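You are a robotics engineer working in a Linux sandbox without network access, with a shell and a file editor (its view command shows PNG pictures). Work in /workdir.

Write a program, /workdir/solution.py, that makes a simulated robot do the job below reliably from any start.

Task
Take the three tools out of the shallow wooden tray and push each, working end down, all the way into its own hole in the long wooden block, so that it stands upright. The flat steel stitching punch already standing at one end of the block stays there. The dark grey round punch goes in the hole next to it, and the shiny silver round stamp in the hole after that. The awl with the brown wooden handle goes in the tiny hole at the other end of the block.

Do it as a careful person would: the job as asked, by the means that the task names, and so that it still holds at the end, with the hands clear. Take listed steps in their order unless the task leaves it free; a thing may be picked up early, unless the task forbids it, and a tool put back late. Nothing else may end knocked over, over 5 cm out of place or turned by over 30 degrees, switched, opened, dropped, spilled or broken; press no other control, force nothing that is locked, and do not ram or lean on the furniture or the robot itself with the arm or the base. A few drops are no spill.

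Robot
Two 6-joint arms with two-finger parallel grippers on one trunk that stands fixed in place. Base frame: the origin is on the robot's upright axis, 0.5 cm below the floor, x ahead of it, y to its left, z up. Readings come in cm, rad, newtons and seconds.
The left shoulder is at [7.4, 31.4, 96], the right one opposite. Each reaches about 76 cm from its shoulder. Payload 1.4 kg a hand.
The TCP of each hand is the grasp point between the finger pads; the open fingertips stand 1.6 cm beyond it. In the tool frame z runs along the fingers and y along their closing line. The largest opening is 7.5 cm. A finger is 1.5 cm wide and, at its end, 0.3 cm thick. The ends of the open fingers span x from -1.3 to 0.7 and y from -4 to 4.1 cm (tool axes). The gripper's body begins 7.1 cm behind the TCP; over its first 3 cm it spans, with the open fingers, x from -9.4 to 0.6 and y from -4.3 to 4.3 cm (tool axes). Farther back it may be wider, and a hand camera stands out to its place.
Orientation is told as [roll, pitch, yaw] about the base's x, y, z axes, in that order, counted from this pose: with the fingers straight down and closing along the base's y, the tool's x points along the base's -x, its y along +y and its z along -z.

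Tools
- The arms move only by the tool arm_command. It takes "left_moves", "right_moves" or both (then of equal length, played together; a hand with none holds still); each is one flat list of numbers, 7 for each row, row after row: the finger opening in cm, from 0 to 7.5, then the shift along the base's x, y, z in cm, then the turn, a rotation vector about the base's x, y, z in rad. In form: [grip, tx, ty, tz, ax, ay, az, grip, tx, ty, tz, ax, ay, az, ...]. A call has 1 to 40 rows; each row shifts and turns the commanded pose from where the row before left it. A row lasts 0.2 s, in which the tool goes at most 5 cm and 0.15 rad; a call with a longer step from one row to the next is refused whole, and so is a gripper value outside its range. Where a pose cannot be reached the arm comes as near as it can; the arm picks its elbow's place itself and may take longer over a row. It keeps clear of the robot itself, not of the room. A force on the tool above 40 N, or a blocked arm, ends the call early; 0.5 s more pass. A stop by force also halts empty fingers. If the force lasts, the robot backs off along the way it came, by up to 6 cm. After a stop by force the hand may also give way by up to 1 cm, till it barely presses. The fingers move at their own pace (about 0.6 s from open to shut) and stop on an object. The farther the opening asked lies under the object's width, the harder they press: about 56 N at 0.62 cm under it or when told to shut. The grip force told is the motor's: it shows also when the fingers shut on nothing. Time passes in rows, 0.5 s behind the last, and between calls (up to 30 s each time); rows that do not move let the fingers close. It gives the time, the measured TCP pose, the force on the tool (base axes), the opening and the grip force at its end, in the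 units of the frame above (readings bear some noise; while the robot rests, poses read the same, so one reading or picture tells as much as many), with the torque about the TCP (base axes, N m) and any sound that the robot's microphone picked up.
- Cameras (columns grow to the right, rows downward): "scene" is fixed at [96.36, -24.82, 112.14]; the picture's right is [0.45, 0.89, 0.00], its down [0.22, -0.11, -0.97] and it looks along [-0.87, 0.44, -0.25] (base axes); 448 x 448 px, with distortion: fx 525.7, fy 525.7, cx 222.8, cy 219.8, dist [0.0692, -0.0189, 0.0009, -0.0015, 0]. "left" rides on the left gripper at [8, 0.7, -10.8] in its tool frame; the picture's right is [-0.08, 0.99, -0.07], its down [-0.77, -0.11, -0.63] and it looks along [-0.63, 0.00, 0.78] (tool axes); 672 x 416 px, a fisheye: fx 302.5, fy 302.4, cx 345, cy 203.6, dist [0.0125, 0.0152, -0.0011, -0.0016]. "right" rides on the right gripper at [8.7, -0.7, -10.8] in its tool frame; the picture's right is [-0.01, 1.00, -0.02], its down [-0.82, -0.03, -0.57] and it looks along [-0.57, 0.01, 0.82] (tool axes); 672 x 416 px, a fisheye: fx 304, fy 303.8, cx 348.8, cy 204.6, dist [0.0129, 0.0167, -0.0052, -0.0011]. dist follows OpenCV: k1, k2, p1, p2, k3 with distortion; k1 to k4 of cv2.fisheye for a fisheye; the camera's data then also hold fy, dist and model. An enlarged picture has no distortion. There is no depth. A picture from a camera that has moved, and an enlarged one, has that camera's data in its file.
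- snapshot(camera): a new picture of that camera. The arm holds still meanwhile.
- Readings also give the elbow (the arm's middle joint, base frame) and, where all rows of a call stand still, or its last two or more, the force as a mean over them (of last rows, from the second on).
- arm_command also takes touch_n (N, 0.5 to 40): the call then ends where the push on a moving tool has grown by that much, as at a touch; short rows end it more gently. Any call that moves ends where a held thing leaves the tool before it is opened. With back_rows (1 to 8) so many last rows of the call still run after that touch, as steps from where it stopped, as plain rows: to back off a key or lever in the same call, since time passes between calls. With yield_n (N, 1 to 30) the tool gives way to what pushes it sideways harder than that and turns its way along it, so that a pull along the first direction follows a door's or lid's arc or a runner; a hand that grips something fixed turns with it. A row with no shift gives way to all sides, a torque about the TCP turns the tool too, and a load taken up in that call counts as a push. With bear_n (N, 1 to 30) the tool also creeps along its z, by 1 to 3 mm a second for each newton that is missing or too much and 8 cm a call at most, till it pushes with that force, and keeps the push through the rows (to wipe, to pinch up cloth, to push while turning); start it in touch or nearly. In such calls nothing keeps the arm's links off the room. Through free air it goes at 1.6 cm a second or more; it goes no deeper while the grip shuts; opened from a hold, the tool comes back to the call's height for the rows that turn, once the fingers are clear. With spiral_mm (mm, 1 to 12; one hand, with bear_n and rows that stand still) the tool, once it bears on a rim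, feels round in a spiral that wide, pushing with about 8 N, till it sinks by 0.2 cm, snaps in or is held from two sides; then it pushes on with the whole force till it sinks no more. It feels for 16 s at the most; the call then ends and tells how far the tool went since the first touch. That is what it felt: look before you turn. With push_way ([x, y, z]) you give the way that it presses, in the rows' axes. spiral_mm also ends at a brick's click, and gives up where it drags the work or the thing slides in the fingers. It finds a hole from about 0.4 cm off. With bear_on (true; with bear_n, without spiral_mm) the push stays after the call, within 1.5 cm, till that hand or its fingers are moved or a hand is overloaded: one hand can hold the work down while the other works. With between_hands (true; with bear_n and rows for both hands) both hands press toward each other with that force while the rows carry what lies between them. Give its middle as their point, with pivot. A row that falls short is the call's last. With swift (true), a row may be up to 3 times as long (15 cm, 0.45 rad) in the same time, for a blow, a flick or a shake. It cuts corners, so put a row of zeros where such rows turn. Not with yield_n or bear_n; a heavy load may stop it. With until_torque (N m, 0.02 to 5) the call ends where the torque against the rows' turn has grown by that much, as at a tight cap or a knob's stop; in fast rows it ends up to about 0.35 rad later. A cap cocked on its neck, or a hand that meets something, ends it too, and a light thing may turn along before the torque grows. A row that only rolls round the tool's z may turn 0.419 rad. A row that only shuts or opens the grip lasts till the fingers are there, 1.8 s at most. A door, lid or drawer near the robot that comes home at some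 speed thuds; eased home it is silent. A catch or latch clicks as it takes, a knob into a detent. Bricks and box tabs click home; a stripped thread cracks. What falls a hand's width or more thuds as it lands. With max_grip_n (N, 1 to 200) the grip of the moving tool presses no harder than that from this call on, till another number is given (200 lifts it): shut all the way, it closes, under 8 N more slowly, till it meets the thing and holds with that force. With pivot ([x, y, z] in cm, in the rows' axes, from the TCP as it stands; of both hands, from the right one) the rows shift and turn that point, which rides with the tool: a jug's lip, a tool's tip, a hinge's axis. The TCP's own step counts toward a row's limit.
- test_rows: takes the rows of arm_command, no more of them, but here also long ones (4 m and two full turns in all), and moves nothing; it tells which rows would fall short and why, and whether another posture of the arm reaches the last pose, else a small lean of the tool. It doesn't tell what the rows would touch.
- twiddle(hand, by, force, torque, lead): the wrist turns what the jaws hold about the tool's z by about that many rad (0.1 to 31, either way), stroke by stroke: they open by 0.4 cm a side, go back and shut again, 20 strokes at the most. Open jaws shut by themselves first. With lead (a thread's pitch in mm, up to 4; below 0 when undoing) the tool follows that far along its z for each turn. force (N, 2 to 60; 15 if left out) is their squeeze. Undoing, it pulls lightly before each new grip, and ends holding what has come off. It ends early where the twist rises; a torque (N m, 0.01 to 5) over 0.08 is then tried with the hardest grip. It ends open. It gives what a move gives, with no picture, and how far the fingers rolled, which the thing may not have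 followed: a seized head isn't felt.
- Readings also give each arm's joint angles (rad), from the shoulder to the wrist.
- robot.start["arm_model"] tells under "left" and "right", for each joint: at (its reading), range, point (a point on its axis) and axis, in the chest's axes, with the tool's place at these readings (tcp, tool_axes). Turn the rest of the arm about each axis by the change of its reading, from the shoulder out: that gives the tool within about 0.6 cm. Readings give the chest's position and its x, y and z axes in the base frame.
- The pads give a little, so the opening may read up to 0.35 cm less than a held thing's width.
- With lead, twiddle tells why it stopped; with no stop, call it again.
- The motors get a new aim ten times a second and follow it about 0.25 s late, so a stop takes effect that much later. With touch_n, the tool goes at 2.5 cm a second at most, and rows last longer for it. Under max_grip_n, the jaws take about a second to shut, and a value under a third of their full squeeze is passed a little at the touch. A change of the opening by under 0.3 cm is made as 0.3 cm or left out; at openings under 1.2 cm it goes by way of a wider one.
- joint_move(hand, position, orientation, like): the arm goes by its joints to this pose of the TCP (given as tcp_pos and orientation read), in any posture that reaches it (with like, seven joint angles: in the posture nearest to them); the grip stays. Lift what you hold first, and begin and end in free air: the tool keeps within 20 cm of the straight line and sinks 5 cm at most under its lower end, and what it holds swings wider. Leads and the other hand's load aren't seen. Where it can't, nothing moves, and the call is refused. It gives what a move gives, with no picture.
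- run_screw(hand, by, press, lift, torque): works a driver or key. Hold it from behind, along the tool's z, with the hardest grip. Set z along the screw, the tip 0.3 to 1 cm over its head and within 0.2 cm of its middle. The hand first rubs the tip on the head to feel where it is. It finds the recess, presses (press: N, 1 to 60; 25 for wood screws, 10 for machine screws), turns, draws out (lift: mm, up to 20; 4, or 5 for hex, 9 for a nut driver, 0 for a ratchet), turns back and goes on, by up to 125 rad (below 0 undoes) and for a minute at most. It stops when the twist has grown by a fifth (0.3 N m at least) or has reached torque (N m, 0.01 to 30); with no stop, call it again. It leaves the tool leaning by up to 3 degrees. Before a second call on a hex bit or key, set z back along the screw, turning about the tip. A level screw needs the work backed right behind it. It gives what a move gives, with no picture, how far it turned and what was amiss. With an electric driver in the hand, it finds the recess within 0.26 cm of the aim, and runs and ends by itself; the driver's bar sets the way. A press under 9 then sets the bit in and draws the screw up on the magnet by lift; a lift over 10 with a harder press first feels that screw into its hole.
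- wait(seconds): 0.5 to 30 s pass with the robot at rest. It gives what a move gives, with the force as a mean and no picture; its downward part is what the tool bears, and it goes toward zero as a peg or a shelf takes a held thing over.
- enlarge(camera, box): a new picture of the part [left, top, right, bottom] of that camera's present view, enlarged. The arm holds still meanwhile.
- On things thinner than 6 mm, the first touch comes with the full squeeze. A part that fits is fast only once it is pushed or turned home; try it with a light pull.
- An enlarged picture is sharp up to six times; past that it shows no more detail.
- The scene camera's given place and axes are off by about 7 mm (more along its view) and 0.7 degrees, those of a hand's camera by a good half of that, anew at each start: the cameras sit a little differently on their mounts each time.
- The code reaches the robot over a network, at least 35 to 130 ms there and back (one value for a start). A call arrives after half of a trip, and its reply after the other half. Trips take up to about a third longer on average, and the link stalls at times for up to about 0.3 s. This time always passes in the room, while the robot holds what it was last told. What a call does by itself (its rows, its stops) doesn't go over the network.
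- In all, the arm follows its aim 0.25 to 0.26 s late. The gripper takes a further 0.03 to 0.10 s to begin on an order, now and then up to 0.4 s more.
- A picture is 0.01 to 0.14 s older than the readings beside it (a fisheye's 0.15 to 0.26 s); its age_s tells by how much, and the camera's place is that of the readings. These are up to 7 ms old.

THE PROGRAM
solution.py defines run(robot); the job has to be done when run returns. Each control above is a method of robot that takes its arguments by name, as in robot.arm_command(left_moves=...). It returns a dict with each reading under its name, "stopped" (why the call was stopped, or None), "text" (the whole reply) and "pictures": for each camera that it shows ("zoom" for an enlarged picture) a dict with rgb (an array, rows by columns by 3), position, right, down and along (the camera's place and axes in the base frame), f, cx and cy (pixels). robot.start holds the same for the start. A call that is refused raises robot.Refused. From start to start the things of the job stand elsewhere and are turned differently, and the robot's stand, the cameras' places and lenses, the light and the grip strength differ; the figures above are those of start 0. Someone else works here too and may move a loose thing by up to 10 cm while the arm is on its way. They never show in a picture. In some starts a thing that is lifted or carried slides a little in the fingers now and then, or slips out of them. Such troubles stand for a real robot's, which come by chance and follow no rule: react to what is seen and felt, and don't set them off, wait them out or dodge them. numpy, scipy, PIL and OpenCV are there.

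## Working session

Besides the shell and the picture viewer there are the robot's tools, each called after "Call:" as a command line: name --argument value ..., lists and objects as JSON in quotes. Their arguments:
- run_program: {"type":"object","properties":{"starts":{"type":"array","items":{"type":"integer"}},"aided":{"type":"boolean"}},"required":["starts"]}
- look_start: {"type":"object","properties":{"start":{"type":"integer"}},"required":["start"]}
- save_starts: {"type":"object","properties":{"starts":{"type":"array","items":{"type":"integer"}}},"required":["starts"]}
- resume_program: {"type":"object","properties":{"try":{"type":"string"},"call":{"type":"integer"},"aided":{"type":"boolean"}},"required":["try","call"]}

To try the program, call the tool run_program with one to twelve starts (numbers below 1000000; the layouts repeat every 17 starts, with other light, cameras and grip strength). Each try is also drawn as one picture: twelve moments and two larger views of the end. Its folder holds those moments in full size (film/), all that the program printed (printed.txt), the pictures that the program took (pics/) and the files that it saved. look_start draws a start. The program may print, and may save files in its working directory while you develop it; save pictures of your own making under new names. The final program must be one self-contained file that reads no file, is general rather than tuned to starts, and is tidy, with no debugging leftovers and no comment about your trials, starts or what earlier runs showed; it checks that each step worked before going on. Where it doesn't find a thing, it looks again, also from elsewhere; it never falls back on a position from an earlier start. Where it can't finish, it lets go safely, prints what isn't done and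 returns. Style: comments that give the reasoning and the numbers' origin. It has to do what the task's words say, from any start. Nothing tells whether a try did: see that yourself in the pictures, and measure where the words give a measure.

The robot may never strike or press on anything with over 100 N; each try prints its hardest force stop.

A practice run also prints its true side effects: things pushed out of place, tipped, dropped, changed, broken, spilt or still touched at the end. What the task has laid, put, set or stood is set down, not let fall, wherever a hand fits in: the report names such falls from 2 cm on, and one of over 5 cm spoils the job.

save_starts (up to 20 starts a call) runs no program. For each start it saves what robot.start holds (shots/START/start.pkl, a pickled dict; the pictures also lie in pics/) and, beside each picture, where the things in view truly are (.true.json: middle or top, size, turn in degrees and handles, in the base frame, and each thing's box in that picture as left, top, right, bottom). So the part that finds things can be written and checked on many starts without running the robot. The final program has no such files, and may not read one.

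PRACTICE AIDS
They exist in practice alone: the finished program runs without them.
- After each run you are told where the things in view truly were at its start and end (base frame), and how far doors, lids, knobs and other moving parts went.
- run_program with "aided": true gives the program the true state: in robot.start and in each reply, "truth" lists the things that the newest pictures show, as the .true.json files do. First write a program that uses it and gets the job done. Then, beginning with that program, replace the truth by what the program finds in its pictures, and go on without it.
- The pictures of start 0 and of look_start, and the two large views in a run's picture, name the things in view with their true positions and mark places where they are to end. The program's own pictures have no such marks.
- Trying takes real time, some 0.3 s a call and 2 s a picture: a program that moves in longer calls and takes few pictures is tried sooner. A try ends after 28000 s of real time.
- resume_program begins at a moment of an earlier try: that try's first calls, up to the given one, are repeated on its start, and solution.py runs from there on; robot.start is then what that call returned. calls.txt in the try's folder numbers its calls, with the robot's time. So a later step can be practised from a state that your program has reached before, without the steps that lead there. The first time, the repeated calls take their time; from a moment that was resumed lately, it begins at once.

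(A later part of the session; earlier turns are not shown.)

```bash
cd /workdir && sed -n 1,345p src/e_job.py
```

```text
# ----------------------------------------------------------------------- job

def stacked(poses):
    return tuple(np.array(part) for part in zip(*poses))


def ranked(room, cost):
    """Candidates in order of merit, without those that the arm cannot well reach.
    Room beyond 0.3 rad is of no use; under 0.06 the corrections would not fit in."""
    order = np.argsort(cost - np.minimum(room, 0.3))
    return order[room[order] > 0.06]


SPINS = rot(np.arange(24)[:, None] * [15 * DEG, 0, 0])      # about a tool's own axis
TRAY_FLOOR, TRAY_RIM = 0.6, 3.0                             # over the bench


class Job:
    def __init__(self, robot):
        self.robot = robot  # DEV
        self.arms = self.left, self.right = Arm(robot, "left"), Arm(robot, "right")
        self.left.other, self.right.other = self.right, self.left
        self.bench = 80.0           # a workbench's height, till the block has been seen
        self.block = None
        self.links = {}             # the block's pose as each arm last saw it
        self.standing = set()
        self.hint = None            # where to begin looking for a tool
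        self.tray = None            # where the first tool lay
        self.bed = None             # the pose from which the present tool was first lifted
        self.mirages = []           # where it seemed to lie, but a closer look found nothing
        self.setbacks = 0

    def varied(self, costs):
        """Costs that differ after each setback, so that a step is not tried twice in
        just the same way, against the same background."""
        noise = np.random.default_rng(self.setbacks).random(np.shape(costs))
        return costs + 0.03 * min(self.setbacks, 4) * noise

    # ---------------------------------------------------------- getting about

    def gap_to_block(self, some):
        """The distance of some balls from the block and what stands in it."""
        if self.block is None:
            return np.inf
        local = placed(inverse(self.block), some[:, :3])
        boxes = [(-UP * Block.SIZE / 2, Block.SIZE / 2), (Block.PLACES[3] + 4 * UP, np.array([1.2, 1, 4]))]
        boxes += [(Block.PLACES[tool.hole] + 4 * UP, np.array([.5, .5, 3]) + tool.radii.max())
                  for tool in self.standing]
        return min((np.linalg.norm(np.maximum(np.abs(local - middle) - half, 0), axis=1) - some[:, 3]).min()
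                   for middle, half in boxes)

    def gap_to_things(self, some):
        """As above, and from the height of the tray's rim, wherever the tray is, and from
        the robot's own stand, which reaches 14 cm ahead and 90 cm up."""
        x, _, z, radii = some.T
        gaps = np.minimum(z - self.bench - TRAY_RIM, np.maximum(x - 14, z - 90)) - radii
        return min(self.gap_to_block(some), gaps.min())

    def route(self, arm, goal):
        """Joint angles for a swing to a pose, if need be by a detour that keeps clear of everything."""
        fixed = arm.other.balls()

        def clearance(pose):
            own = arm.balls(pose)
            return min(self.gap_to_things(own), gap_between(own, fixed))

        def spare(pose):
            """Near either end it may be as tight as it is there; else 3 cm are wanted."""
            near = [gap - 0.3 + 0.2 * np.linalg.norm(pose[0] - place) for gap, place in ends]
            return clearance(pose) - min(3.0, *near)

        ends = [(clearance(pose), pose[0]) for pose in (arm.pose, goal)]
        side = np.sign(arm.base[1])
        detours = [None, (0, 0, 7), (0, 10 * side, 2), (-8, 0, 4), (0, 10 * side, 9), (0, 0, 13), (-8, 10 * side, 4)]
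        best = (-np.inf, None)
        for out, back in sorted(itertools.product(range(len(detours)), repeat=2), key=sum):
            vias = [shifted(pose, detours[i]) for pose, i in ((arm.pose, out), (goal, back)) if i]
            if all(arm.room(via) > 0.03 for via in vias):
                stops = [arm.pose, *vias, goal]
                path = np.vstack([arm.arc(a, b) for a, b in zip(stops, stops[1:])])
                best = max(best, (min(spare(arm.pose_at(q)) for q in path), path), key=first)
                if best[0] >= 0:
                    break
        log('  travel', arm.name, out, back, ends[0][0], ends[1][0], best[0], len(best[1]))
        return best[1] if min(best[0], ends[1][0]) > -1 else None

    def travel(self, arm, goal):
        if gap_between(arm.balls(goal), arm.other.balls()) < 4 and not arm.other.tool:
            self.rest(arm.other)
        path = self.route(arm, goal)
        if path is None:
            raise Trouble(f"the {arm.name} arm has no clear way")
        arm.follow(path)

    def rest(self, arm):
        """Out of the other arm's way, high over the bench on its own side."""
        self.travel(arm, arm.viewpoint(np.array([45, 1.2 * arm.base[1], self.bench]), 0, 52 * DEG, 39))

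    # -------------------------------------------------------------- searching

    def calibrate(self, arm):
        """The camera sits some mm off its given place; the fingertips show by how much."""
        self.rest(arm)
        for _ in range(3):
            view = arm.look(placed(arm.pose, [[0, -4.5, 0], [0, 4.5, 0]]), 1.3)
            fingers = Fingers(arm.gap)
            seen = max((fit(fingers, pose, [(view, SAME, None)], tilt=1e-4)
                        for pose in seek(view, fingers, arm.pose, None, 1.3, 0, 1.3)),
                       key=lambda pose: view.support(fingers, pose))
            log('calibrate', view.support(fingers, seen), -placed(inverse(arm.pose), seen[0]))
            if view.support(fingers, seen) > 0.45:
                arm.mount_error = -placed(inverse(arm.pose), seen[0])
                return
            arm.straight(shifted(arm.pose, [0, -arm.base[1] / 5, 0]))      # to another background

    def lookout(self, arm, spot, dip):
        """A pose from which this arm looks down on the spot about so steeply, if it can.
        A held tool covers the middle of the picture, so then the hand aims beside the
        spot, and a little beyond it to keep the tool over the bench."""
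        fixed = arm.other.balls()
        aims = [spot + (x, -11 * np.sign(arm.base[1]), 0) for x in (5, 0)] if arm.tool else [spot]
        for bearing, less, aim in itertools.product((0, -20, 20, -40, 40, -60, 60), (0, 6, 12), aims):
            pose = arm.viewpoint(aim, bearing * DEG, (dip - less) * DEG, 37)
            if arm.room(pose) > 0.08:
                own = arm.balls(pose)
                if self.gap_to_things(own) > 3 and not (arm.other.tool and gap_between(own, fixed) < 4):
                    return pose
        return None

    def views_around(self, hint, dips=(68, 50)):
        """Views of the bench within the arms' reach, those near the hint first. A steep
        one sees behind the tray's wall and the block. A hand that holds a tool does the
        looking if it can, as it is the one that has to get there."""
        hint = np.clip(hint[:2], (40, -45), (58, 45))
        steps = sorted(itertools.product((0, -9, 9), 13 * np.arange(-7, 8), dips),
                       key=lambda step: 2.5 * abs(step[0]) + abs(step[1] - 1) + 15 * dips.index(step[2]))
        for *step, dip in steps:
            spot = np.r_[hint + step, self.bench]
            if not (38 < spot[0] < 60 and abs(spot[1]) < 50):
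                continue
            for arm in sorted(self.arms, key=lambda arm: (not arm.tool, abs(spot[1] + 8 - arm.base[1]))):
                pose = self.lookout(arm, spot, dip)
                if pose:
                    arm.opening = 0.0 if arm.tool else 7.5
                    self.travel(arm, pose)
                    yield arm, arm.look(spot, 17), spot
                    break

    def note_block(self, arm, seen):
        """The block's top is level. If it seems not to be, the hand is turned against
        its reading by as much, and that is taken out."""
        self.block = turned_about(seen, arm.pose[0], turn_between(seen[1][:, 2], UP))
        self.bench = self.block[0][2] - Block.SIZE[2]

    def block_views(self, dips=(68, 50)):
        """Those of the views around it that show the block, with its pose in each."""
        ahead = np.array([48, -13])     # the middle of the right arm's field of work
        for arm, view, spot in self.views_around(self.block[0] if self.block else ahead, dips):
            support, seen = find_block(view, spot + Block.SIZE * UP, np.array([16, 13]), np.arange(0, 360, 2.5) * DEG)
            log('block?', spot, support, seen[0], seen[1][:, 2])
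            if support > 0.68:
                self.note_block(arm, seen)
                yield view, seen
        raise Hopeless("the block is nowhere to be seen")

    def search_tool(self, tool):
        ahead = np.array([48, 13])
        for _, view, spot in self.views_around(ahead if self.hint is None else self.hint):
            middle = spot + (TRAY_FLOOR + tool.radii.max()) * UP
            pose = find_lying(view, tool, middle, np.array([15, 14]), 0.11, self.block)
            if pose and sum(np.linalg.norm(tool.middle(pose) - place) < 3 for place in self.mirages) < 3:
                return pose
        raise Hopeless(f"the {tool.name} is nowhere to be seen")

    def measure(self, arm, tool, guesses, post, reach):
        """Locate a tool near the best of some guesses, from two views 7 cm apart across
        it: on either side of `post` if there is room. The hand does not turn between
        them, and comes to both from the same side, for the joints have half a
        centimetre of play. Tells the merit and the pose."""
        held, fixed = bool(arm.other.tool), arm.other.balls()

        def ease(pose):
            own = arm.balls(pose)
            return min(2.5, 25 * arm.room(pose), self.gap_to_things(own), gap_between(own, fixed) - 2 if held else 9)

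        away = unit(compose(post, arm.mount)[0] - tool.middle(guesses[0]))
        aside = unit(np.cross(away, guesses[0][1][:, 0]))
        offsets = sorted(itertools.product((0, 1, 2, 3.5, 5), (0, 2, 4)), key=sum)
        rows = [[shifted(post, side * (middle + y) * aside + back * away) for y in (4.7, 3.5, -3.5)]
                for middle, back in offsets for side in (-1, 1)]
        run_up, *places = max(rows, key=lambda row: min(map(ease, row)))
        log('  posts', [placed(inverse(post), p[0]).round(1) for p in places], [round(ease(p), 1) for p in places])
        arm.opening, sights = 7.5, []
        self.travel(arm, run_up)
        for place in places:
            arm.straight(place)
            sights.append((arm.look(tool.ends(guesses[0]), max(reach, 2.5)), SAME, None))
        found = []
        for index, guess in enumerate(guesses):
            # In the tray its size is trusted less, since the wall may hide an end.
            score, pose = survey(tool, guess, sights, reach, 1.1 if held else 0.6)
            fits = [(view, tool, match(tool, pose, view, None, 1.2, 0)) for view, _, _ in sights]
            # A held tool has been examined before, and a finger may hide its working end.
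            rank = score + np.mean([pointing(*one) for one in fits]) - 0.2 * held * index
            found.append((rank, score, pose, fits))
        _, score, pose, fits = max(found, key=first)
        log('measure', [round(w[1], 2) for w in found], [round(w[0], 2) for w in found], tool.at(pose, 5), (tool.at(pose, 5) - tool.at(guesses[0], 5)) @ arm.pose[1], pose[1][:, 0], turn_between(guesses[0][1][:, 0], pose[1][:, 0]) @ arm.pose[1] / DEG, [(looks_like(*one), looks_like.last)[1] for one in fits if not held])
        for v, _, _ in sights: show(v, (tool, pose, None))  # DEV
        if score < 0.5 or not (held or any(looks_like(*one) for one in fits)):
            raise Trouble(f"the {tool.name} is not where it was expected")
        return score, pose

    def glance(self, arm, tool, pose):
        """Follow a measured tool with one more view, as the hand comes nearer. Its
        distance matters only in the air: in the tray the fingers feel the floor."""
        reach, doubt = (2.0, 1.0) if arm.other.tool else (0.9, 0.2)
        sights = [(arm.look(tool.ends(pose), reach + 1), SAME, None)]
        guess = pose  # DEV
        score, pose = survey(tool, pose, sights, reach, doubt)
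        log('glance', score, (tool.at(pose, 5) - tool.at(guess, 5)) @ arm.pose[1], turn_between(guess[1][:, 0], pose[1][:, 0]) @ arm.pose[1] / DEG)
        show(sights[0][0], (tool, pose, None))
        if score < 0.42:
            raise Trouble(f"the {tool.name} is no longer where it was seen")
        return pose

    # ---------------------------------------------------------------- picking

    def plan_grasp(self, tool, pose, routes, stay=False):
        """The first of these (arm, station) pairs that can take a lying tool, with the
        hand's pose; with `stay`, turned as little as can be from its present one. The
        fingertips aim a little below what the tool lies on."""
        below = min(tool.radii.max() + 0.2, 1.0)
        # The hand leans to the nearer end, to leave the other to the other hand: more so
        # with the camera on that side (sign 1), since its body is then over the far end.
        leans = [(-1, lean, abs(lean - 5)) for lean in range(-25, 21, 5)]
        leans += [(1, lean, abs(lean - 25) + 10) for lean in range(5, 36, 5)]
        for arm, station in routes:
            way = heading(azimuth(pose[1][:, 0] * (station - tool.length / 2)))
            poses, costs = [], []
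            for (sign, lean, cost), roll in itertools.product(leans, range(-15, 16, 5)):
                axes = rot(roll * DEG * way) @ rot(lean * DEG * np.cross(UP, way)) @ frame(sign * way, -UP)
                corners = np.array([(.55, 0, 1.6), (-.55, 0, 1.6)]) @ axes.T
                depth = (corners[:, 2].min() + below) / axes[2, 2]
                poses.append((tool.at(pose, station) - depth * axes[:, 2], axes))
                costs.append(0.004 * (cost + 3 * abs(roll)) + stay * np.linalg.norm(axes - arm.pose[1]))
            stack = stacked(poses)
            for i in ranked(np.minimum(arm.room(stack), arm.room(backed(stack, [0, 0, -7]))), self.varied(costs)):
                own = arm.balls(poses[i], 2 * tool.radius(station) + 1.5)
                if self.gap_to_things(own[own[:, 3] > 1]) > 0.5 and self.gap_to_block(own) > 0.3:
                    log('  grasp', arm.name, station, leans[i // 7][:2], 5 * (i % 7) - 15, arm.room(poses[i]))
                    return arm, station, poses[i]
        raise Trouble(f"the {tool.name} lies where no hand can take it")

    def examine(self, arm, tool, pose):
        """Make sure of a tool, and of which end is which, from close by and broadside:
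        seen along its length, it may have an end behind the tray's wall."""
        self.hint = tool.middle(pose)
        self.mirages.append(self.hint)
        options = list(itertools.product(np.arange(-120, 121, 15) * DEG, range(45, 86, 10)))
        posts = [arm.viewpoint(self.hint, bearing, dip * DEG, 24) for bearing, dip in options]
        costs = [0.25 * abs(heading(bearing) @ pose[1][:, 0]) + 0.002 * abs(dip - 68) for bearing, dip in options]
        order = ranked(arm.room(stacked(posts)), self.varied(costs))
        post = next((posts[i] for i in order if self.gap_to_things(arm.balls(posts[i], 7.5)) > 2), None)
        if not post:
            raise Trouble(f"no hand gets a close look at the {tool.name}")
        log('  examine', [(round(options[i][0] / DEG), options[i][1]) for i in order if posts[i] is post], arm.room(post))
        arm.opening = 7.5
        self.travel(arm, post)
        pose = find_lying(arm.look(self.hint, 10), tool, self.hint, 6, 0.08, self.block)
        if not pose:
            raise Trouble(f"the {tool.name} is no longer where it was seen")
        post = shifted(post, tool.middle(pose) - self.hint)
        score, pose = self.measure(arm, tool, [pose, tool.reversed(pose)], post, 1.5)
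        if score < 0.7 or abs(pose[1][2, 0]) > 0.6:
            raise Trouble(f"what looked like the {tool.name} lying there is something else")
        self.mirages.pop()
        return pose

    def pick(self, tool):
        """Lift a tool so that it gets to a hand that reaches its hole: by one hand-over
        if it can be, else by two."""
        placers = [arm for arm in (self.right, self.left) if self.slants(arm, tool)]
        if not placers:
            raise Hopeless(f"the hole for the {tool.name} is out of reach")
        routes = [(arm.other, tool.front_grip) for arm in placers] + [(arm, tool.rear_grip) for arm in placers]
        pose = self.search_tool(tool)
        pose = self.examine(self.plan_grasp(tool, pose, routes)[0], tool, pose)
        self.hint = tool.middle(pose)
        self.tray = self.hint if self.tray is None else self.tray
        # The readings' errors change with the posture, so measure again in that of the grasp.
        arm, station, grasp = self.plan_grasp(tool, pose, routes)
        pose = self.measure(arm, tool, [pose], backed(grasp, [0, 0, -6]), 2.5)[1]
        grasp = self.plan_grasp(tool, pose, [(arm, station)], stay=True)[2]
        self.lift(arm, tool, pose, station, compose(inverse(pose), grasp))

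    def lift(self, arm, tool, pose, station, hand):
        """Take a measured tool with the hand in this pose in the tool's frame. Beside the
        tray's wall a finger may land on the rim; so further tries open less, and keep
        one finger or the other close to the tool."""
        for spare, aside in ((1.4, 0), (0.8, 0), (0.8, 0.35), (0.8, -0.35)):
            arm.opening = 2 * tool.radius(station + 0.7) + spare
            arm.exit = backed(compose(pose, hand), [0, 0, -7])
            arm.straight(backed(compose(pose, hand), [0, aside, -3.5]))
            pose = self.glance(arm, tool, pose)
            grasp = backed(compose(pose, hand), [0, aside, 0])
            arm.straight(grasp, 0.8, pressing=True)
            log('down', (arm.pose[0] - grasp[0]) @ grasp[1], self.robot.last[arm.name + '_wrist_force'])
            if arm.pose[0][2] - grasp[0][2] < 1.5 and arm.take(tool, pose, station):
                self.bed = self.bed or pose
                return arm.leave()
        raise Trouble(f"the fingers do not get hold of the {tool.name}")

    def lay_down(self, arm):
        """Put the held tool back where it lay, or else in front of the block: working
        end first, and as near to level as the hand allows."""
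        self.rest(arm.other)
        tool, along = arm.tool, self.block[1][:, 0]
        front = self.block[0] - 6.5 * heading(self.facing()) + (tool.radii.max() - Block.SIZE[2]) * UP
        beds = [self.bed, (front - along * tool.length / 2, frame(along, UP))]
        for dip, bed in itertools.product((0, 8, 16, 24, 32), beds + [tool.reversed(bed) for bed in beds]):
            tip, axes = turned_about(bed, bed[0], dip * DEG * np.cross(bed[1][:, 0], UP))
            poses = [compose((tip, axes @ spin), inverse(arm.held)) for spin in SPINS]
            for i in ranked(arm.room(stacked(poses)), np.array([5 * pose[1][2, 2] for pose in poses]))[:1]:
                own, above = arm.balls(poses[i]), shifted(poses[i], 6 * UP)
                if (self.gap_to_things(own[own[:, 3] > 1.5]) > -1 and self.gap_to_block(own) > 1
                        and arm.room(above) > 0 and self.route(arm, above) is not None):
                    log('  lay down', dip, bed[0])
                    self.travel(arm, above)
                    arm.exit = arm.pose
                    arm.straight(shifted(poses[i], -0.5 * UP), 0.8, pressing=True)
                    arm.release(tool)
                    return arm.leave()
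        raise Hopeless(f"there is no place to lay the {tool.name} down")

    # ----------------------------------------------------------- handing over

    def plan_handover(self, giver, taken, opening):
        """Poses of both hands in which the taker gets the tool in the pose `taken`."""
        taker, tool = giver.other, giver.tool
        # How far apart round the tool the hands have to be depends on their shapes alone.
        own, hand = giver.hand_balls(giver.gap + 2), taker.hand_balls(opening)
        own = balls(placed(inverse(giver.held), own[:, :3]), own[:, 3] + 0.6 * (own[:, 3] > 1))
        radii = hand[:, 3] + 0.6 * (hand[:, 3] > 1)
        near, far = (placed(inverse(taken), hand[:, :3] + back) for back in (0, STAND_OFF))
        gaps = np.array([min(gap_between(own, balls(near @ spin.T, radii)),
```

```bash
cd /workdir && sed -n 346,680p src/e_job.py; cat dev/rec.py
```

```text
                             gap_between(own, balls(far @ spin.T, radii)) - 1) for spin in SPINS])
        apart = gaps[np.arange(24) - np.arange(24)[:, None]]
        # They meet over the strip of the bench that holds the tray: tall things stand behind it.
        spot = np.array([self.tray[0], np.clip(giver.pose[0][1], -5, 12), self.bench])
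        poses, costs = [], []
        for *offset, bearing, dip in itertools.product(
                (0, -4), (0, -6, 6), (15, 18, 22), range(0, 360, 15), (-15, 0, 15, 30)):
            way = np.cos(dip * DEG) * heading(bearing * DEG) - np.sin(dip * DEG) * UP
            poses.append((spot + offset + way * tool.length / 2, frame(-way, UP)))
            costs.append(0.005 * np.abs(offset) @ [1, 0.5, 1])
        tips, axes = stacked(poses)
        stack = np.repeat(tips[:, None], len(SPINS), 1), axes[:, None] @ SPINS
        gives, takes = compose(stack, inverse(giver.held)), compose(stack, inverse(taken))
        rooms = [np.minimum(arm.room(hands), arm.room(backed(hands, back)))
                 for arm, hands, back in ((giver, gives, [0, 0, -5]), (taker, takes, STAND_OFF))]
        ways = [0.02 * np.abs(arm.joints(hands) - arm.joints(arm.pose)).sum(-1)
                for arm, hands in ((giver, gives), (taker, takes))]
        room = np.where(apart > 0.4, np.minimum(rooms[0][:, :, None], rooms[1][:, None]), 0)
        cost = (self.varied(costs)[:, None, None] + ways[0][:, :, None] + ways[1][:, None]
                - 0.15 * np.minimum(apart, 1.8))
        for i, g, t in zip(*np.unravel_index(ranked(room.ravel(), cost.ravel())[:3000], room.shape)):
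            give, take = (gives[0][i, g], gives[1][i, g]), (takes[0][i, t], takes[1][i, t])
            one = giver.balls(give)
            two = np.vstack([taker.balls(pose, opening) for pose in (take, backed(take, STAND_OFF))])
            forearm, bulky = one[one[:, 3] > 4], two[two[:, 3] > 3]
            if self.gap_to_things(np.vstack([one, two])) > 3.5 and gap_between(forearm, bulky) > 3:
                log('  handover', tips[i], axes[i][:, 0], room[i, g, t], apart[g, t], (t - g) % 24, giver.joints(give), taker.joints(take))
                return give, take
        return None

    def measure_offered(self, taker, post):
        """The pose of the tool that the other hand holds out. The two arms' readings may
        be some cm apart; then a finger hides it in one view, so measure again."""
        giver, tool = taker.other, taker.other.tool
        offered = compose(giver.pose, giver.held)
        pose = self.measure(taker, tool, [offered, tool.reversed(offered)], post, 5.5)[1]
        agree = pose[1][:, 0] @ offered[1][:, 0]
        if agree < 0:
            raise Trouble(f"the {tool.name} seems to be held the wrong way round")
        aside = (tool.middle(pose) - tool.middle(offered)) @ post[1][:, 1]
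        if abs(aside) > 1.8 or agree < np.cos(13 * DEG):
            pose = self.measure(taker, tool, [pose], backed(post, [0, aside, 0]), 3)[1]
        return pose

    def hand_over(self, giver):
        """Pass a tool that is held at the front into the grip for its hole; pass any
        other into a grip at the front, from which it can come back."""
        taker, tool = giver.other, giver.tool
        station, slants = tool.front_grip, np.array([220, 200, 240, 330, 310]) * DEG
        if giver.station() < (tool.front_grip + tool.rear_grip) / 2:
            station, slants = tool.rear_grip, self.slants(taker, tool)
        opening = 2 * tool.radius(station) + 2.6
        plans = ((slant, self.plan_handover(giver, in_hand(station, slant), opening)) for slant in slants)
        slant, plan = next((pair for pair in plans if pair[1]), (None, None))
        if not plan:
            self.lay_down(giver)
            raise Trouble(f"the hands cannot pass the {tool.name} as it was held")
        give, take = plan
        if gap_between(giver.balls(give), taker.balls()) < 6:
            self.rest(taker)
        self.travel(giver, give)
        pose = self.measure_offered(taker, backed(take, 1.2 * STAND_OFF))
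        taker.opening = opening
        for share in (0.5, 0.0):
            axes = rot(turn_between(compose(take, in_hand(station, slant))[1][:, 0], pose[1][:, 0])) @ take[1]
            take = tool.at(pose, station) - axes @ PAD, axes
            if taker.room(take) < 0.01:
                raise Trouble(f"the {tool.name} is held out beyond the {taker.name} hand's reach")
            taker.exit = backed(take, STAND_OFF)
            taker.straight(backed(take, share * STAND_OFF), 1.2)
            if share:
                near = self.glance(taker, tool, pose)
                shift = tool.at(near, station) - tool.at(pose, station)
                if np.linalg.norm(shift) > 1.5 + 0.3 * giver.failures:
                    raise Trouble(f"two looks at the {tool.name} do not agree")
                # Sideways the nearer look is right; else the two are about as good.
                pose = shifted(near, -across(shift, axes[:, 1]) / 2)
        # A round handle that is not held by its widest part would squirt out: be strict at first.
        if not taker.take(tool, pose, station, 0.21 + 0.04 * giver.failures):
            raise Trouble(f"the {taker.name} hand got no firm hold of the {tool.name}")
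        taker.exit, giver.exit = None, backed(giver.pose, [0, 0, -5])
        giver.release(tool)
        giver.leave()

    # -------------------------------------------------------------- inserting

    def upright(self, tool, height, bearing):
        """The tool's pose with its working end so high over its hole."""
        return placed(self.block, Block.PLACES[tool.hole]) + height * UP, frame(UP, heading(bearing + np.pi / 2))

    def facing(self):
        """The bearing in which the robot looks across the block."""
        side = self.block[1][:, 1]
        return azimuth(side if side[0] > 0 else -side)

    def plan_insertion(self, arm, tool, held):
        """The merit and the bearing of the best way to put in a tool held so, if any.
        The hand comes across the block, so that its body stays off the other tools."""
        turns = np.arange(-60, 61, 5) * DEG
        low, high = ([compose(self.upright(tool, height, self.facing() + turn), inverse(centred(held)))
                      for turn in turns] for height in (-Block.DEPTH - 0.5, 6))
        room, cost = np.minimum(arm.room(stacked(low)), arm.room(stacked(high))), 0.12 * np.abs(turns)
        body = arm.hand_balls(2 * tool.radius(tool.rear_grip))
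        for i in ranked(room, cost):
            if self.gap_to_things(balls(placed(low[i], body[:, :3]), body[:, 3])) > 0.2:
                return min(room[i], 0.3) - cost[i], self.facing() + turns[i]
        return None

    def slants(self, arm, tool):
        """The slants in which this arm can hold a tool to put it in, the best first. At 55
        degrees its camera sees the tool from the side, and the holes below it."""
        plans = {slant: self.plan_insertion(arm, tool, in_hand(tool.rear_grip, slant))
                 for slant in np.arange(35, 61, 5) * DEG}
        return sorted(filter(plans.get, plans), key=lambda slant: 0.25 * abs(slant - 55 * DEG) - plans[slant][0])

    def post_observer(self, arm, target, bearing):
        """Bring the free hand's camera to look at the target from some 50 degrees
        beside the other's: far enough off for that hand to move."""
        side = -np.sign(arm.base[1])
        options = list(itertools.product(range(30, 91, 5), range(20, 46, 5), range(24, 53, 4)))
        poses = [arm.viewpoint(target, bearing + side * turn * DEG, dip * DEG, far) for turn, dip, far in options]
        costs = [0.012 * (abs(turn - 50) + abs(dip - 30) + far) for turn, dip, far in options]
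        fixed = arm.other.balls()
        for i in ranked(arm.room(stacked(poses)), self.varied(costs)):
            own = arm.balls(poses[i], 7.5)
            if self.gap_to_things(own) > 3 and gap_between(own, fixed) > 8:
                log('  observer', options[i])
                arm.opening = 7.5
                return self.travel(arm, poses[i])
        raise Trouble("the free hand finds no place to watch from")

    def sight(self, placer, tool, reach):
        """A tool's pose over or in its hole, in the block's frame, from both hands'
        cameras. Each picture shows the holes too, so the arms' errors drop out."""
        hole, views = Block.PLACES[tool.hole], {}
        for arm in (placer, placer.other):
            # The first picture takes in all four holes, lest one be taken for the next.
            around, spread, count = (self.links[arm], 2, 3) if arm in self.links else (self.block, 6, 4)
            views[arm] = arm.look(placed(around, [*Block.PLACES[:count], hole + 10 * UP]), spread)
            angles = azimuth(around[1][:, 0]) + np.arange(-12, 13, 2) * DEG
            support, self.links[arm] = find_block(views[arm], around[0], 1.5 * spread, angles)
            log('    block', arm.name, support, self.links[arm][0] - around[0])
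            if support < 0.62:
                show(views[arm], (BLOCK, self.links[arm], Block.EXACT))
                raise Trouble("the block is no longer where it was seen")
            self.note_block(placer, self.links[placer])
        if placer.tool:
            pose = compose(inverse(self.links[placer]), compose(placer.pose, placer.held))
            hidden, slide = (0.3 - pose[0][2], 0.0) if pose[0][2] < -0.5 else (0.0, reach)
        else:       # somewhere between home and the block's top
            pose, hidden, slide = (hole - 2 * UP, frame(UP, heading(0))), Block.DEPTH + 0.3, 2.5
        # The block hides the sunk part; a finger hides the rear from the other hand.
        sights = [(view, self.links[arm], (hidden, placer.station() - 1.5 if arm.other.tool else tool.length))
                  for arm, view in views.items()]
        guess = pose  # DEV
        pose = locate(tool, pose, sights, reach, slide)
        pose = fit(tool, pose, sights, 0.05, 0.01, (1.5, 1, 1))
        log('sight', pose[0] - hole, pose[1][:, 0], [round(v.support(tool, compose(l, pose), p), 2) for v, l, p in sights], 'moved', pose[0] - guess[0], truly(self.robot, tool))
        for v, l, p in sights: show(v, (tool, compose(l, pose), p), (BLOCK, l, Block.EXACT))  # DEV
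        if min(backing(tool, pose, [one]) for one in sights) < 0.4:
            raise Trouble(f"the {tool.name} is not to be seen at its hole")
        if placer.tool:
            held = compose(inverse(placer.pose), compose(self.links[placer], pose))
            log('    pad', placed(inverse(held), PAD))
            if np.linalg.norm(placed(inverse(held), PAD)[1:]) > 1.5:
                raise Trouble(f"what looked like the {tool.name} is not between the fingers")
            placer.held = held
        return pose

    def steered(self, arm, pose, height, axis=UP):
        """The hand's pose that brings the tool from this pose in the block's frame
        upright over or into its hole."""
        hand = compose(inverse(self.links[arm]), arm.pose)
        goal = turned_about(hand, pose[0], turn_between(pose[1][:, 0], axis))
        shift = goal[0] - hand[0] + Block.PLACES[arm.tool.hole] + height * UP - pose[0]
        return arm.pose[0] + self.block[1] @ shift, self.links[arm][1] @ goal[1]

    def enter(self, arm):
        """Bring the working end into its hole, and tell the tool's pose.

        The joints have up to 0.5 cm of play, the stamp 0.13 cm in its hole. So each
        correction goes round by the same point above and beside its goal: the play is
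        then taken up as it was before, and as it will be on the way down."""
        tool = arm.tool
        for tries in range(14):
            pose = self.sight(arm, tool, 1.2 if tries else 2.2)
            *aside, height = pose[0] - Block.PLACES[tool.hole]
            if height < -0.35 and np.hypot(*aside) < 0.8:
                return pose
            if np.hypot(*aside) > 4:
                raise Trouble(f"the {tool.name} is far from its hole")
            if 0.15 < height < 1.2 and np.abs(aside).max() < 0.1 + 0.01 * tries:
                log('  steer', -1)
                arm.straight(shifted(arm.pose, -(height + 1.2) * UP), 0.5, pressing=True)
            else:
                log('  steer', 1)
                goal = self.steered(arm, pose, 0.6)
                above, arm.exit = shifted(backed(goal, [0, 1, 0]), 1.6 * UP), shifted(goal, 3.5 * UP)
                arm.follow(np.vstack([arm.line(arm.pose, above, 0.8), arm.line(above, goal, 0.5)]))
        raise Trouble(f"the {tool.name} does not go into its hole")

    def push_home(self, arm):
        """The others stand on their flat ends, but the awl cannot balance on its point: let
        go dead upright, it would swing across all the play of its hole. So it is rested
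        against the hole's far side, which takes about 2 degrees."""
        pose = self.enter(arm)
        axis = UP + (arm.tool is AWL) * 2 * DEG * heading(self.facing()) @ self.block[1]
        for beyond in (0.8, 1.6, 2.6):
            arm.straight(self.steered(arm, pose, -Block.DEPTH - beyond, axis), 0.5, pressing=True)
            log('  steer', -4, self.robot.last[arm.name + '_wrist_force'])
            pose = self.sight(arm, arm.tool, 1.2)
            if is_home(arm.tool, pose):
                return arm.straight(arm.pose)       # ease off, or the hand springs as it opens
        raise Trouble(f"the {arm.tool.name} does not go all the way in")

    def insert(self, arm):
        tool = arm.tool
        self.rest(arm.other)
        next(self.block_views())        # it may have been moved meanwhile
        plan = self.plan_insertion(arm, tool, arm.held)
        if not plan:
            raise Trouble("the block has been moved out of this hand's reach")
        log('  insertion', arm.name, plan[0], (plan[1] - self.facing()) / DEG, arm.station())
        self.travel(arm, compose(self.upright(tool, 3.5, plan[1]), inverse(centred(arm.held))))
        self.post_observer(arm.other, self.upright(tool, 3, 0)[0], plan[1])
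        self.links, self.hint = {}, self.upright(tool, 0, 0)[0]
        try:
            self.push_home(arm)
        except Slipped as slip:     # it may well have slipped into the hole
            print(slip)
        grasp, arm.exit = arm.pose, shifted(backed(arm.pose, [0, 0, -3]), 3 * UP)
        arm.release(tool)
        arm.leave()
        pose = self.sight(arm, tool, 2.2)
        if is_home(tool, pose):
            return self.standing.add(tool)
        # It stands, but not as it should: take it again.
        pose, arm.exit = compose(self.links[arm], pose), shifted(arm.pose, UP)
        arm.straight((tool.at(pose, tool.rear_grip) - grasp[1] @ PAD, grasp[1]), 0.8)
        if arm.take(tool, pose, tool.rear_grip):
            arm.exit = shifted(arm.pose, 6 * UP)
        raise Trouble(f"the {tool.name} was not home in its hole")

    def inspect(self):
        """Forget those tools that none of three views shows standing in their holes."""
        unseen = set(self.standing)
        for view, link in itertools.islice(self.block_views((45,)), 3 if unseen else 0):
            for tool in list(unseen):
                sights = [(view, link, (Block.DEPTH + 0.3, tool.length))]
                pose = Block.PLACES[tool.hole] - Block.DEPTH * UP, frame(UP, heading(0))
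                pose = locate(tool, pose, sights, 1.5, 1.0)
                log('  inspect', tool.name, backing(tool, pose, sights), pose[0] - Block.PLACES[tool.hole], pose[1][:, 0])
                show(view, (tool, compose(link, pose), sights[0][2]))
                if backing(tool, pose, sights) > 0.5:
                    unseen.remove(tool)
            if not unseen:
                break
        self.standing -= unseen

    # ------------------------------------------------------------- all of it

    def step(self, tool):
        """The next step for a tool, by where it is now."""
        for arm in sorted(self.arms, key=lambda arm: bool(arm.tool)):
            arm.leave()
        holder = next((arm for arm in self.arms if arm.tool), None)
        if not self.block:
            next(self.block_views())
        elif not holder:
            self.pick(tool)
        elif holder.failures > 3:       # another grip may do better
            self.lay_down(holder)
        elif holder.station() > tool.rear_grip - 2 and self.plan_insertion(holder, tool, holder.held):
            self.insert(holder)
        else:
            self.hand_over(holder)

    def stand(self, tool):
        """Bring one tool into its hole, going on from wherever a step went wrong."""
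        self.setbacks, self.hint, self.bed, self.mirages = 0, self.tray, None, []
        while tool not in self.standing and self.setbacks < 12:
            try:
                self.step(tool)
            except Trouble as trouble:
                print(trouble)
                log('TROUBLE', self.robot.n, self.robot.last['time_s'], trouble)
                self.setbacks += 1
                for arm in self.arms:
                    arm.failures += 1
                if isinstance(trouble, Slipped):
                    self.hint = trouble.place
                if isinstance(trouble, Hopeless):
                    break
        for arm in self.arms:
            arm.leave()
        for arm in self.arms:
            if arm.tool:
                self.lay_down(arm)

    def do(self):
        for arm in self.arms:
            self.calibrate(arm)
        for _ in range(2):
            for tool in TOOLS:      # the awl first, as its blade may lie across the others
                log('=====', tool.name, self.robot.last['time_s'])
                self.stand(tool)
            self.inspect()
            if len(self.standing) == len(TOOLS):
                break
        for arm in self.arms:
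            self.rest(arm)


def is_home(tool, pose):
    """Whether a tool in this pose in the block's frame stands on the bottom of its hole."""
    *aside, height = pose[0] - Block.PLACES[tool.hole]
    return np.abs(aside).max() < 0.8 and height < 0.3 - Block.DEPTH and pose[1][2, 0] > np.cos(12 * DEG)


def run(robot):
    robot = Rec(robot)  # DEV
    job = Job(robot)
    try:
        job.do()
    except Trouble as trouble:
        print(trouble)
    for tool in TOOLS:
        if tool not in job.standing:
            print(f"Not done: the {tool.name} is not in its hole.")
    log('END', robot.last['time_s'], [t.name for t in job.standing])

# ---- development harness (not part of the final program)
import json as _json, builtins as _b, time as _time
np.set_printoptions(suppress=True,precision=2,linewidth=200)
def log(*a):
    with open('log.txt','a') as f: _b.print(*[round(x,2) if isinstance(x,(float,np.floating)) else x for x in a],file=f)
class Rec:
    def __init__(s,robot):
        s.r=robot; s.start=robot.start; s.Refused=robot.Refused; s.n=0; s.last=robot.start; s.truth={t['name']:t for t in robot.start.get('truth',[])}
    def __getattr__(s,name):
        def call(**kw):
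            r=getattr(s.r,name)(**kw); s.n+=1
            if 'left_tcp_pos' in r: s.last=r
            if name=='enlarge': _looks[0]+=1; s.truth.update({t['name']:t for t in r.get('truth',[])})
            d={k:v for k,v in s.last.items() if k.startswith(('left_','right_','time'))}
            d.update(n=s.n,call=name,kw=kw,stopped=r.get('stopped'))
            if name in('enlarge','snapshot'): d['truth']=r.get('truth')
            else:
                extra=[l for l in r['text'].split('\n') if not l.startswith(('left_','right_','chest','time_s','truth')) and 'joints allow' not in l and 'stops so far' not in l]
                if r['stopped'] or extra: log('   !!',s.n,r['stopped'],extra)
            with open('rec.txt','a') as f: f.write(_json.dumps(d,default=lambda o:np.asarray(o).tolist())+'\n')
            return r
        return call
_TN={'awl':'scratch awl','round stamp':'star stamp','round punch':'round hole punch'}
_HN={'awl':'awl hole','round stamp':'star stamp hole','round punch':'round hole punch hole'}
def truly(robot,tool):
    t,h=robot.truth.get(_TN[tool.name]),robot.truth.get(_HN[tool.name])
    if not t or not h: return ''
    return f"TRUE c-h {np.array(t['centre'])-h['top']-[0,0,3.2+tool.length/2]} tilt {t['tilt']}"
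_shown=[0]
def show(view,*items):
    im=np.ascontiguousarray(view.rgb.astype(np.uint8))
    for sh,pose,part in items:
        px,n=view.drawn(pose,*view.outline(sh,pose,0.12,part)); b=view.pull(px,n,1.2,sh.signed)[1]
        for p,bb in zip(px,b): cv2.circle(im,tuple(np.clip(p*8,-1e5,1e5).round().astype(int).tolist()),9,(0,255,0) if bb>0.4 else (255,0,255),-1,cv2.LINE_AA,3)
    _shown[0]+=1; cv2.imwrite(f'ov{_shown[0]:03d}.jpg',im[::-1,::-1,::-1])
    with open('fits.txt','a') as f: f.write(_json.dumps(dict(ov=_shown[0],look=_looks[0],eye=view.eye.tolist(),items=[(getattr(sh,'name','block'),pose[0].tolist(),pose[1].tolist(),part and [float(x) for x in part]) for sh,pose,part in items]))+'\n')
    log(f'      [ov{_shown[0]:03d}]')
_looks=[0]
```

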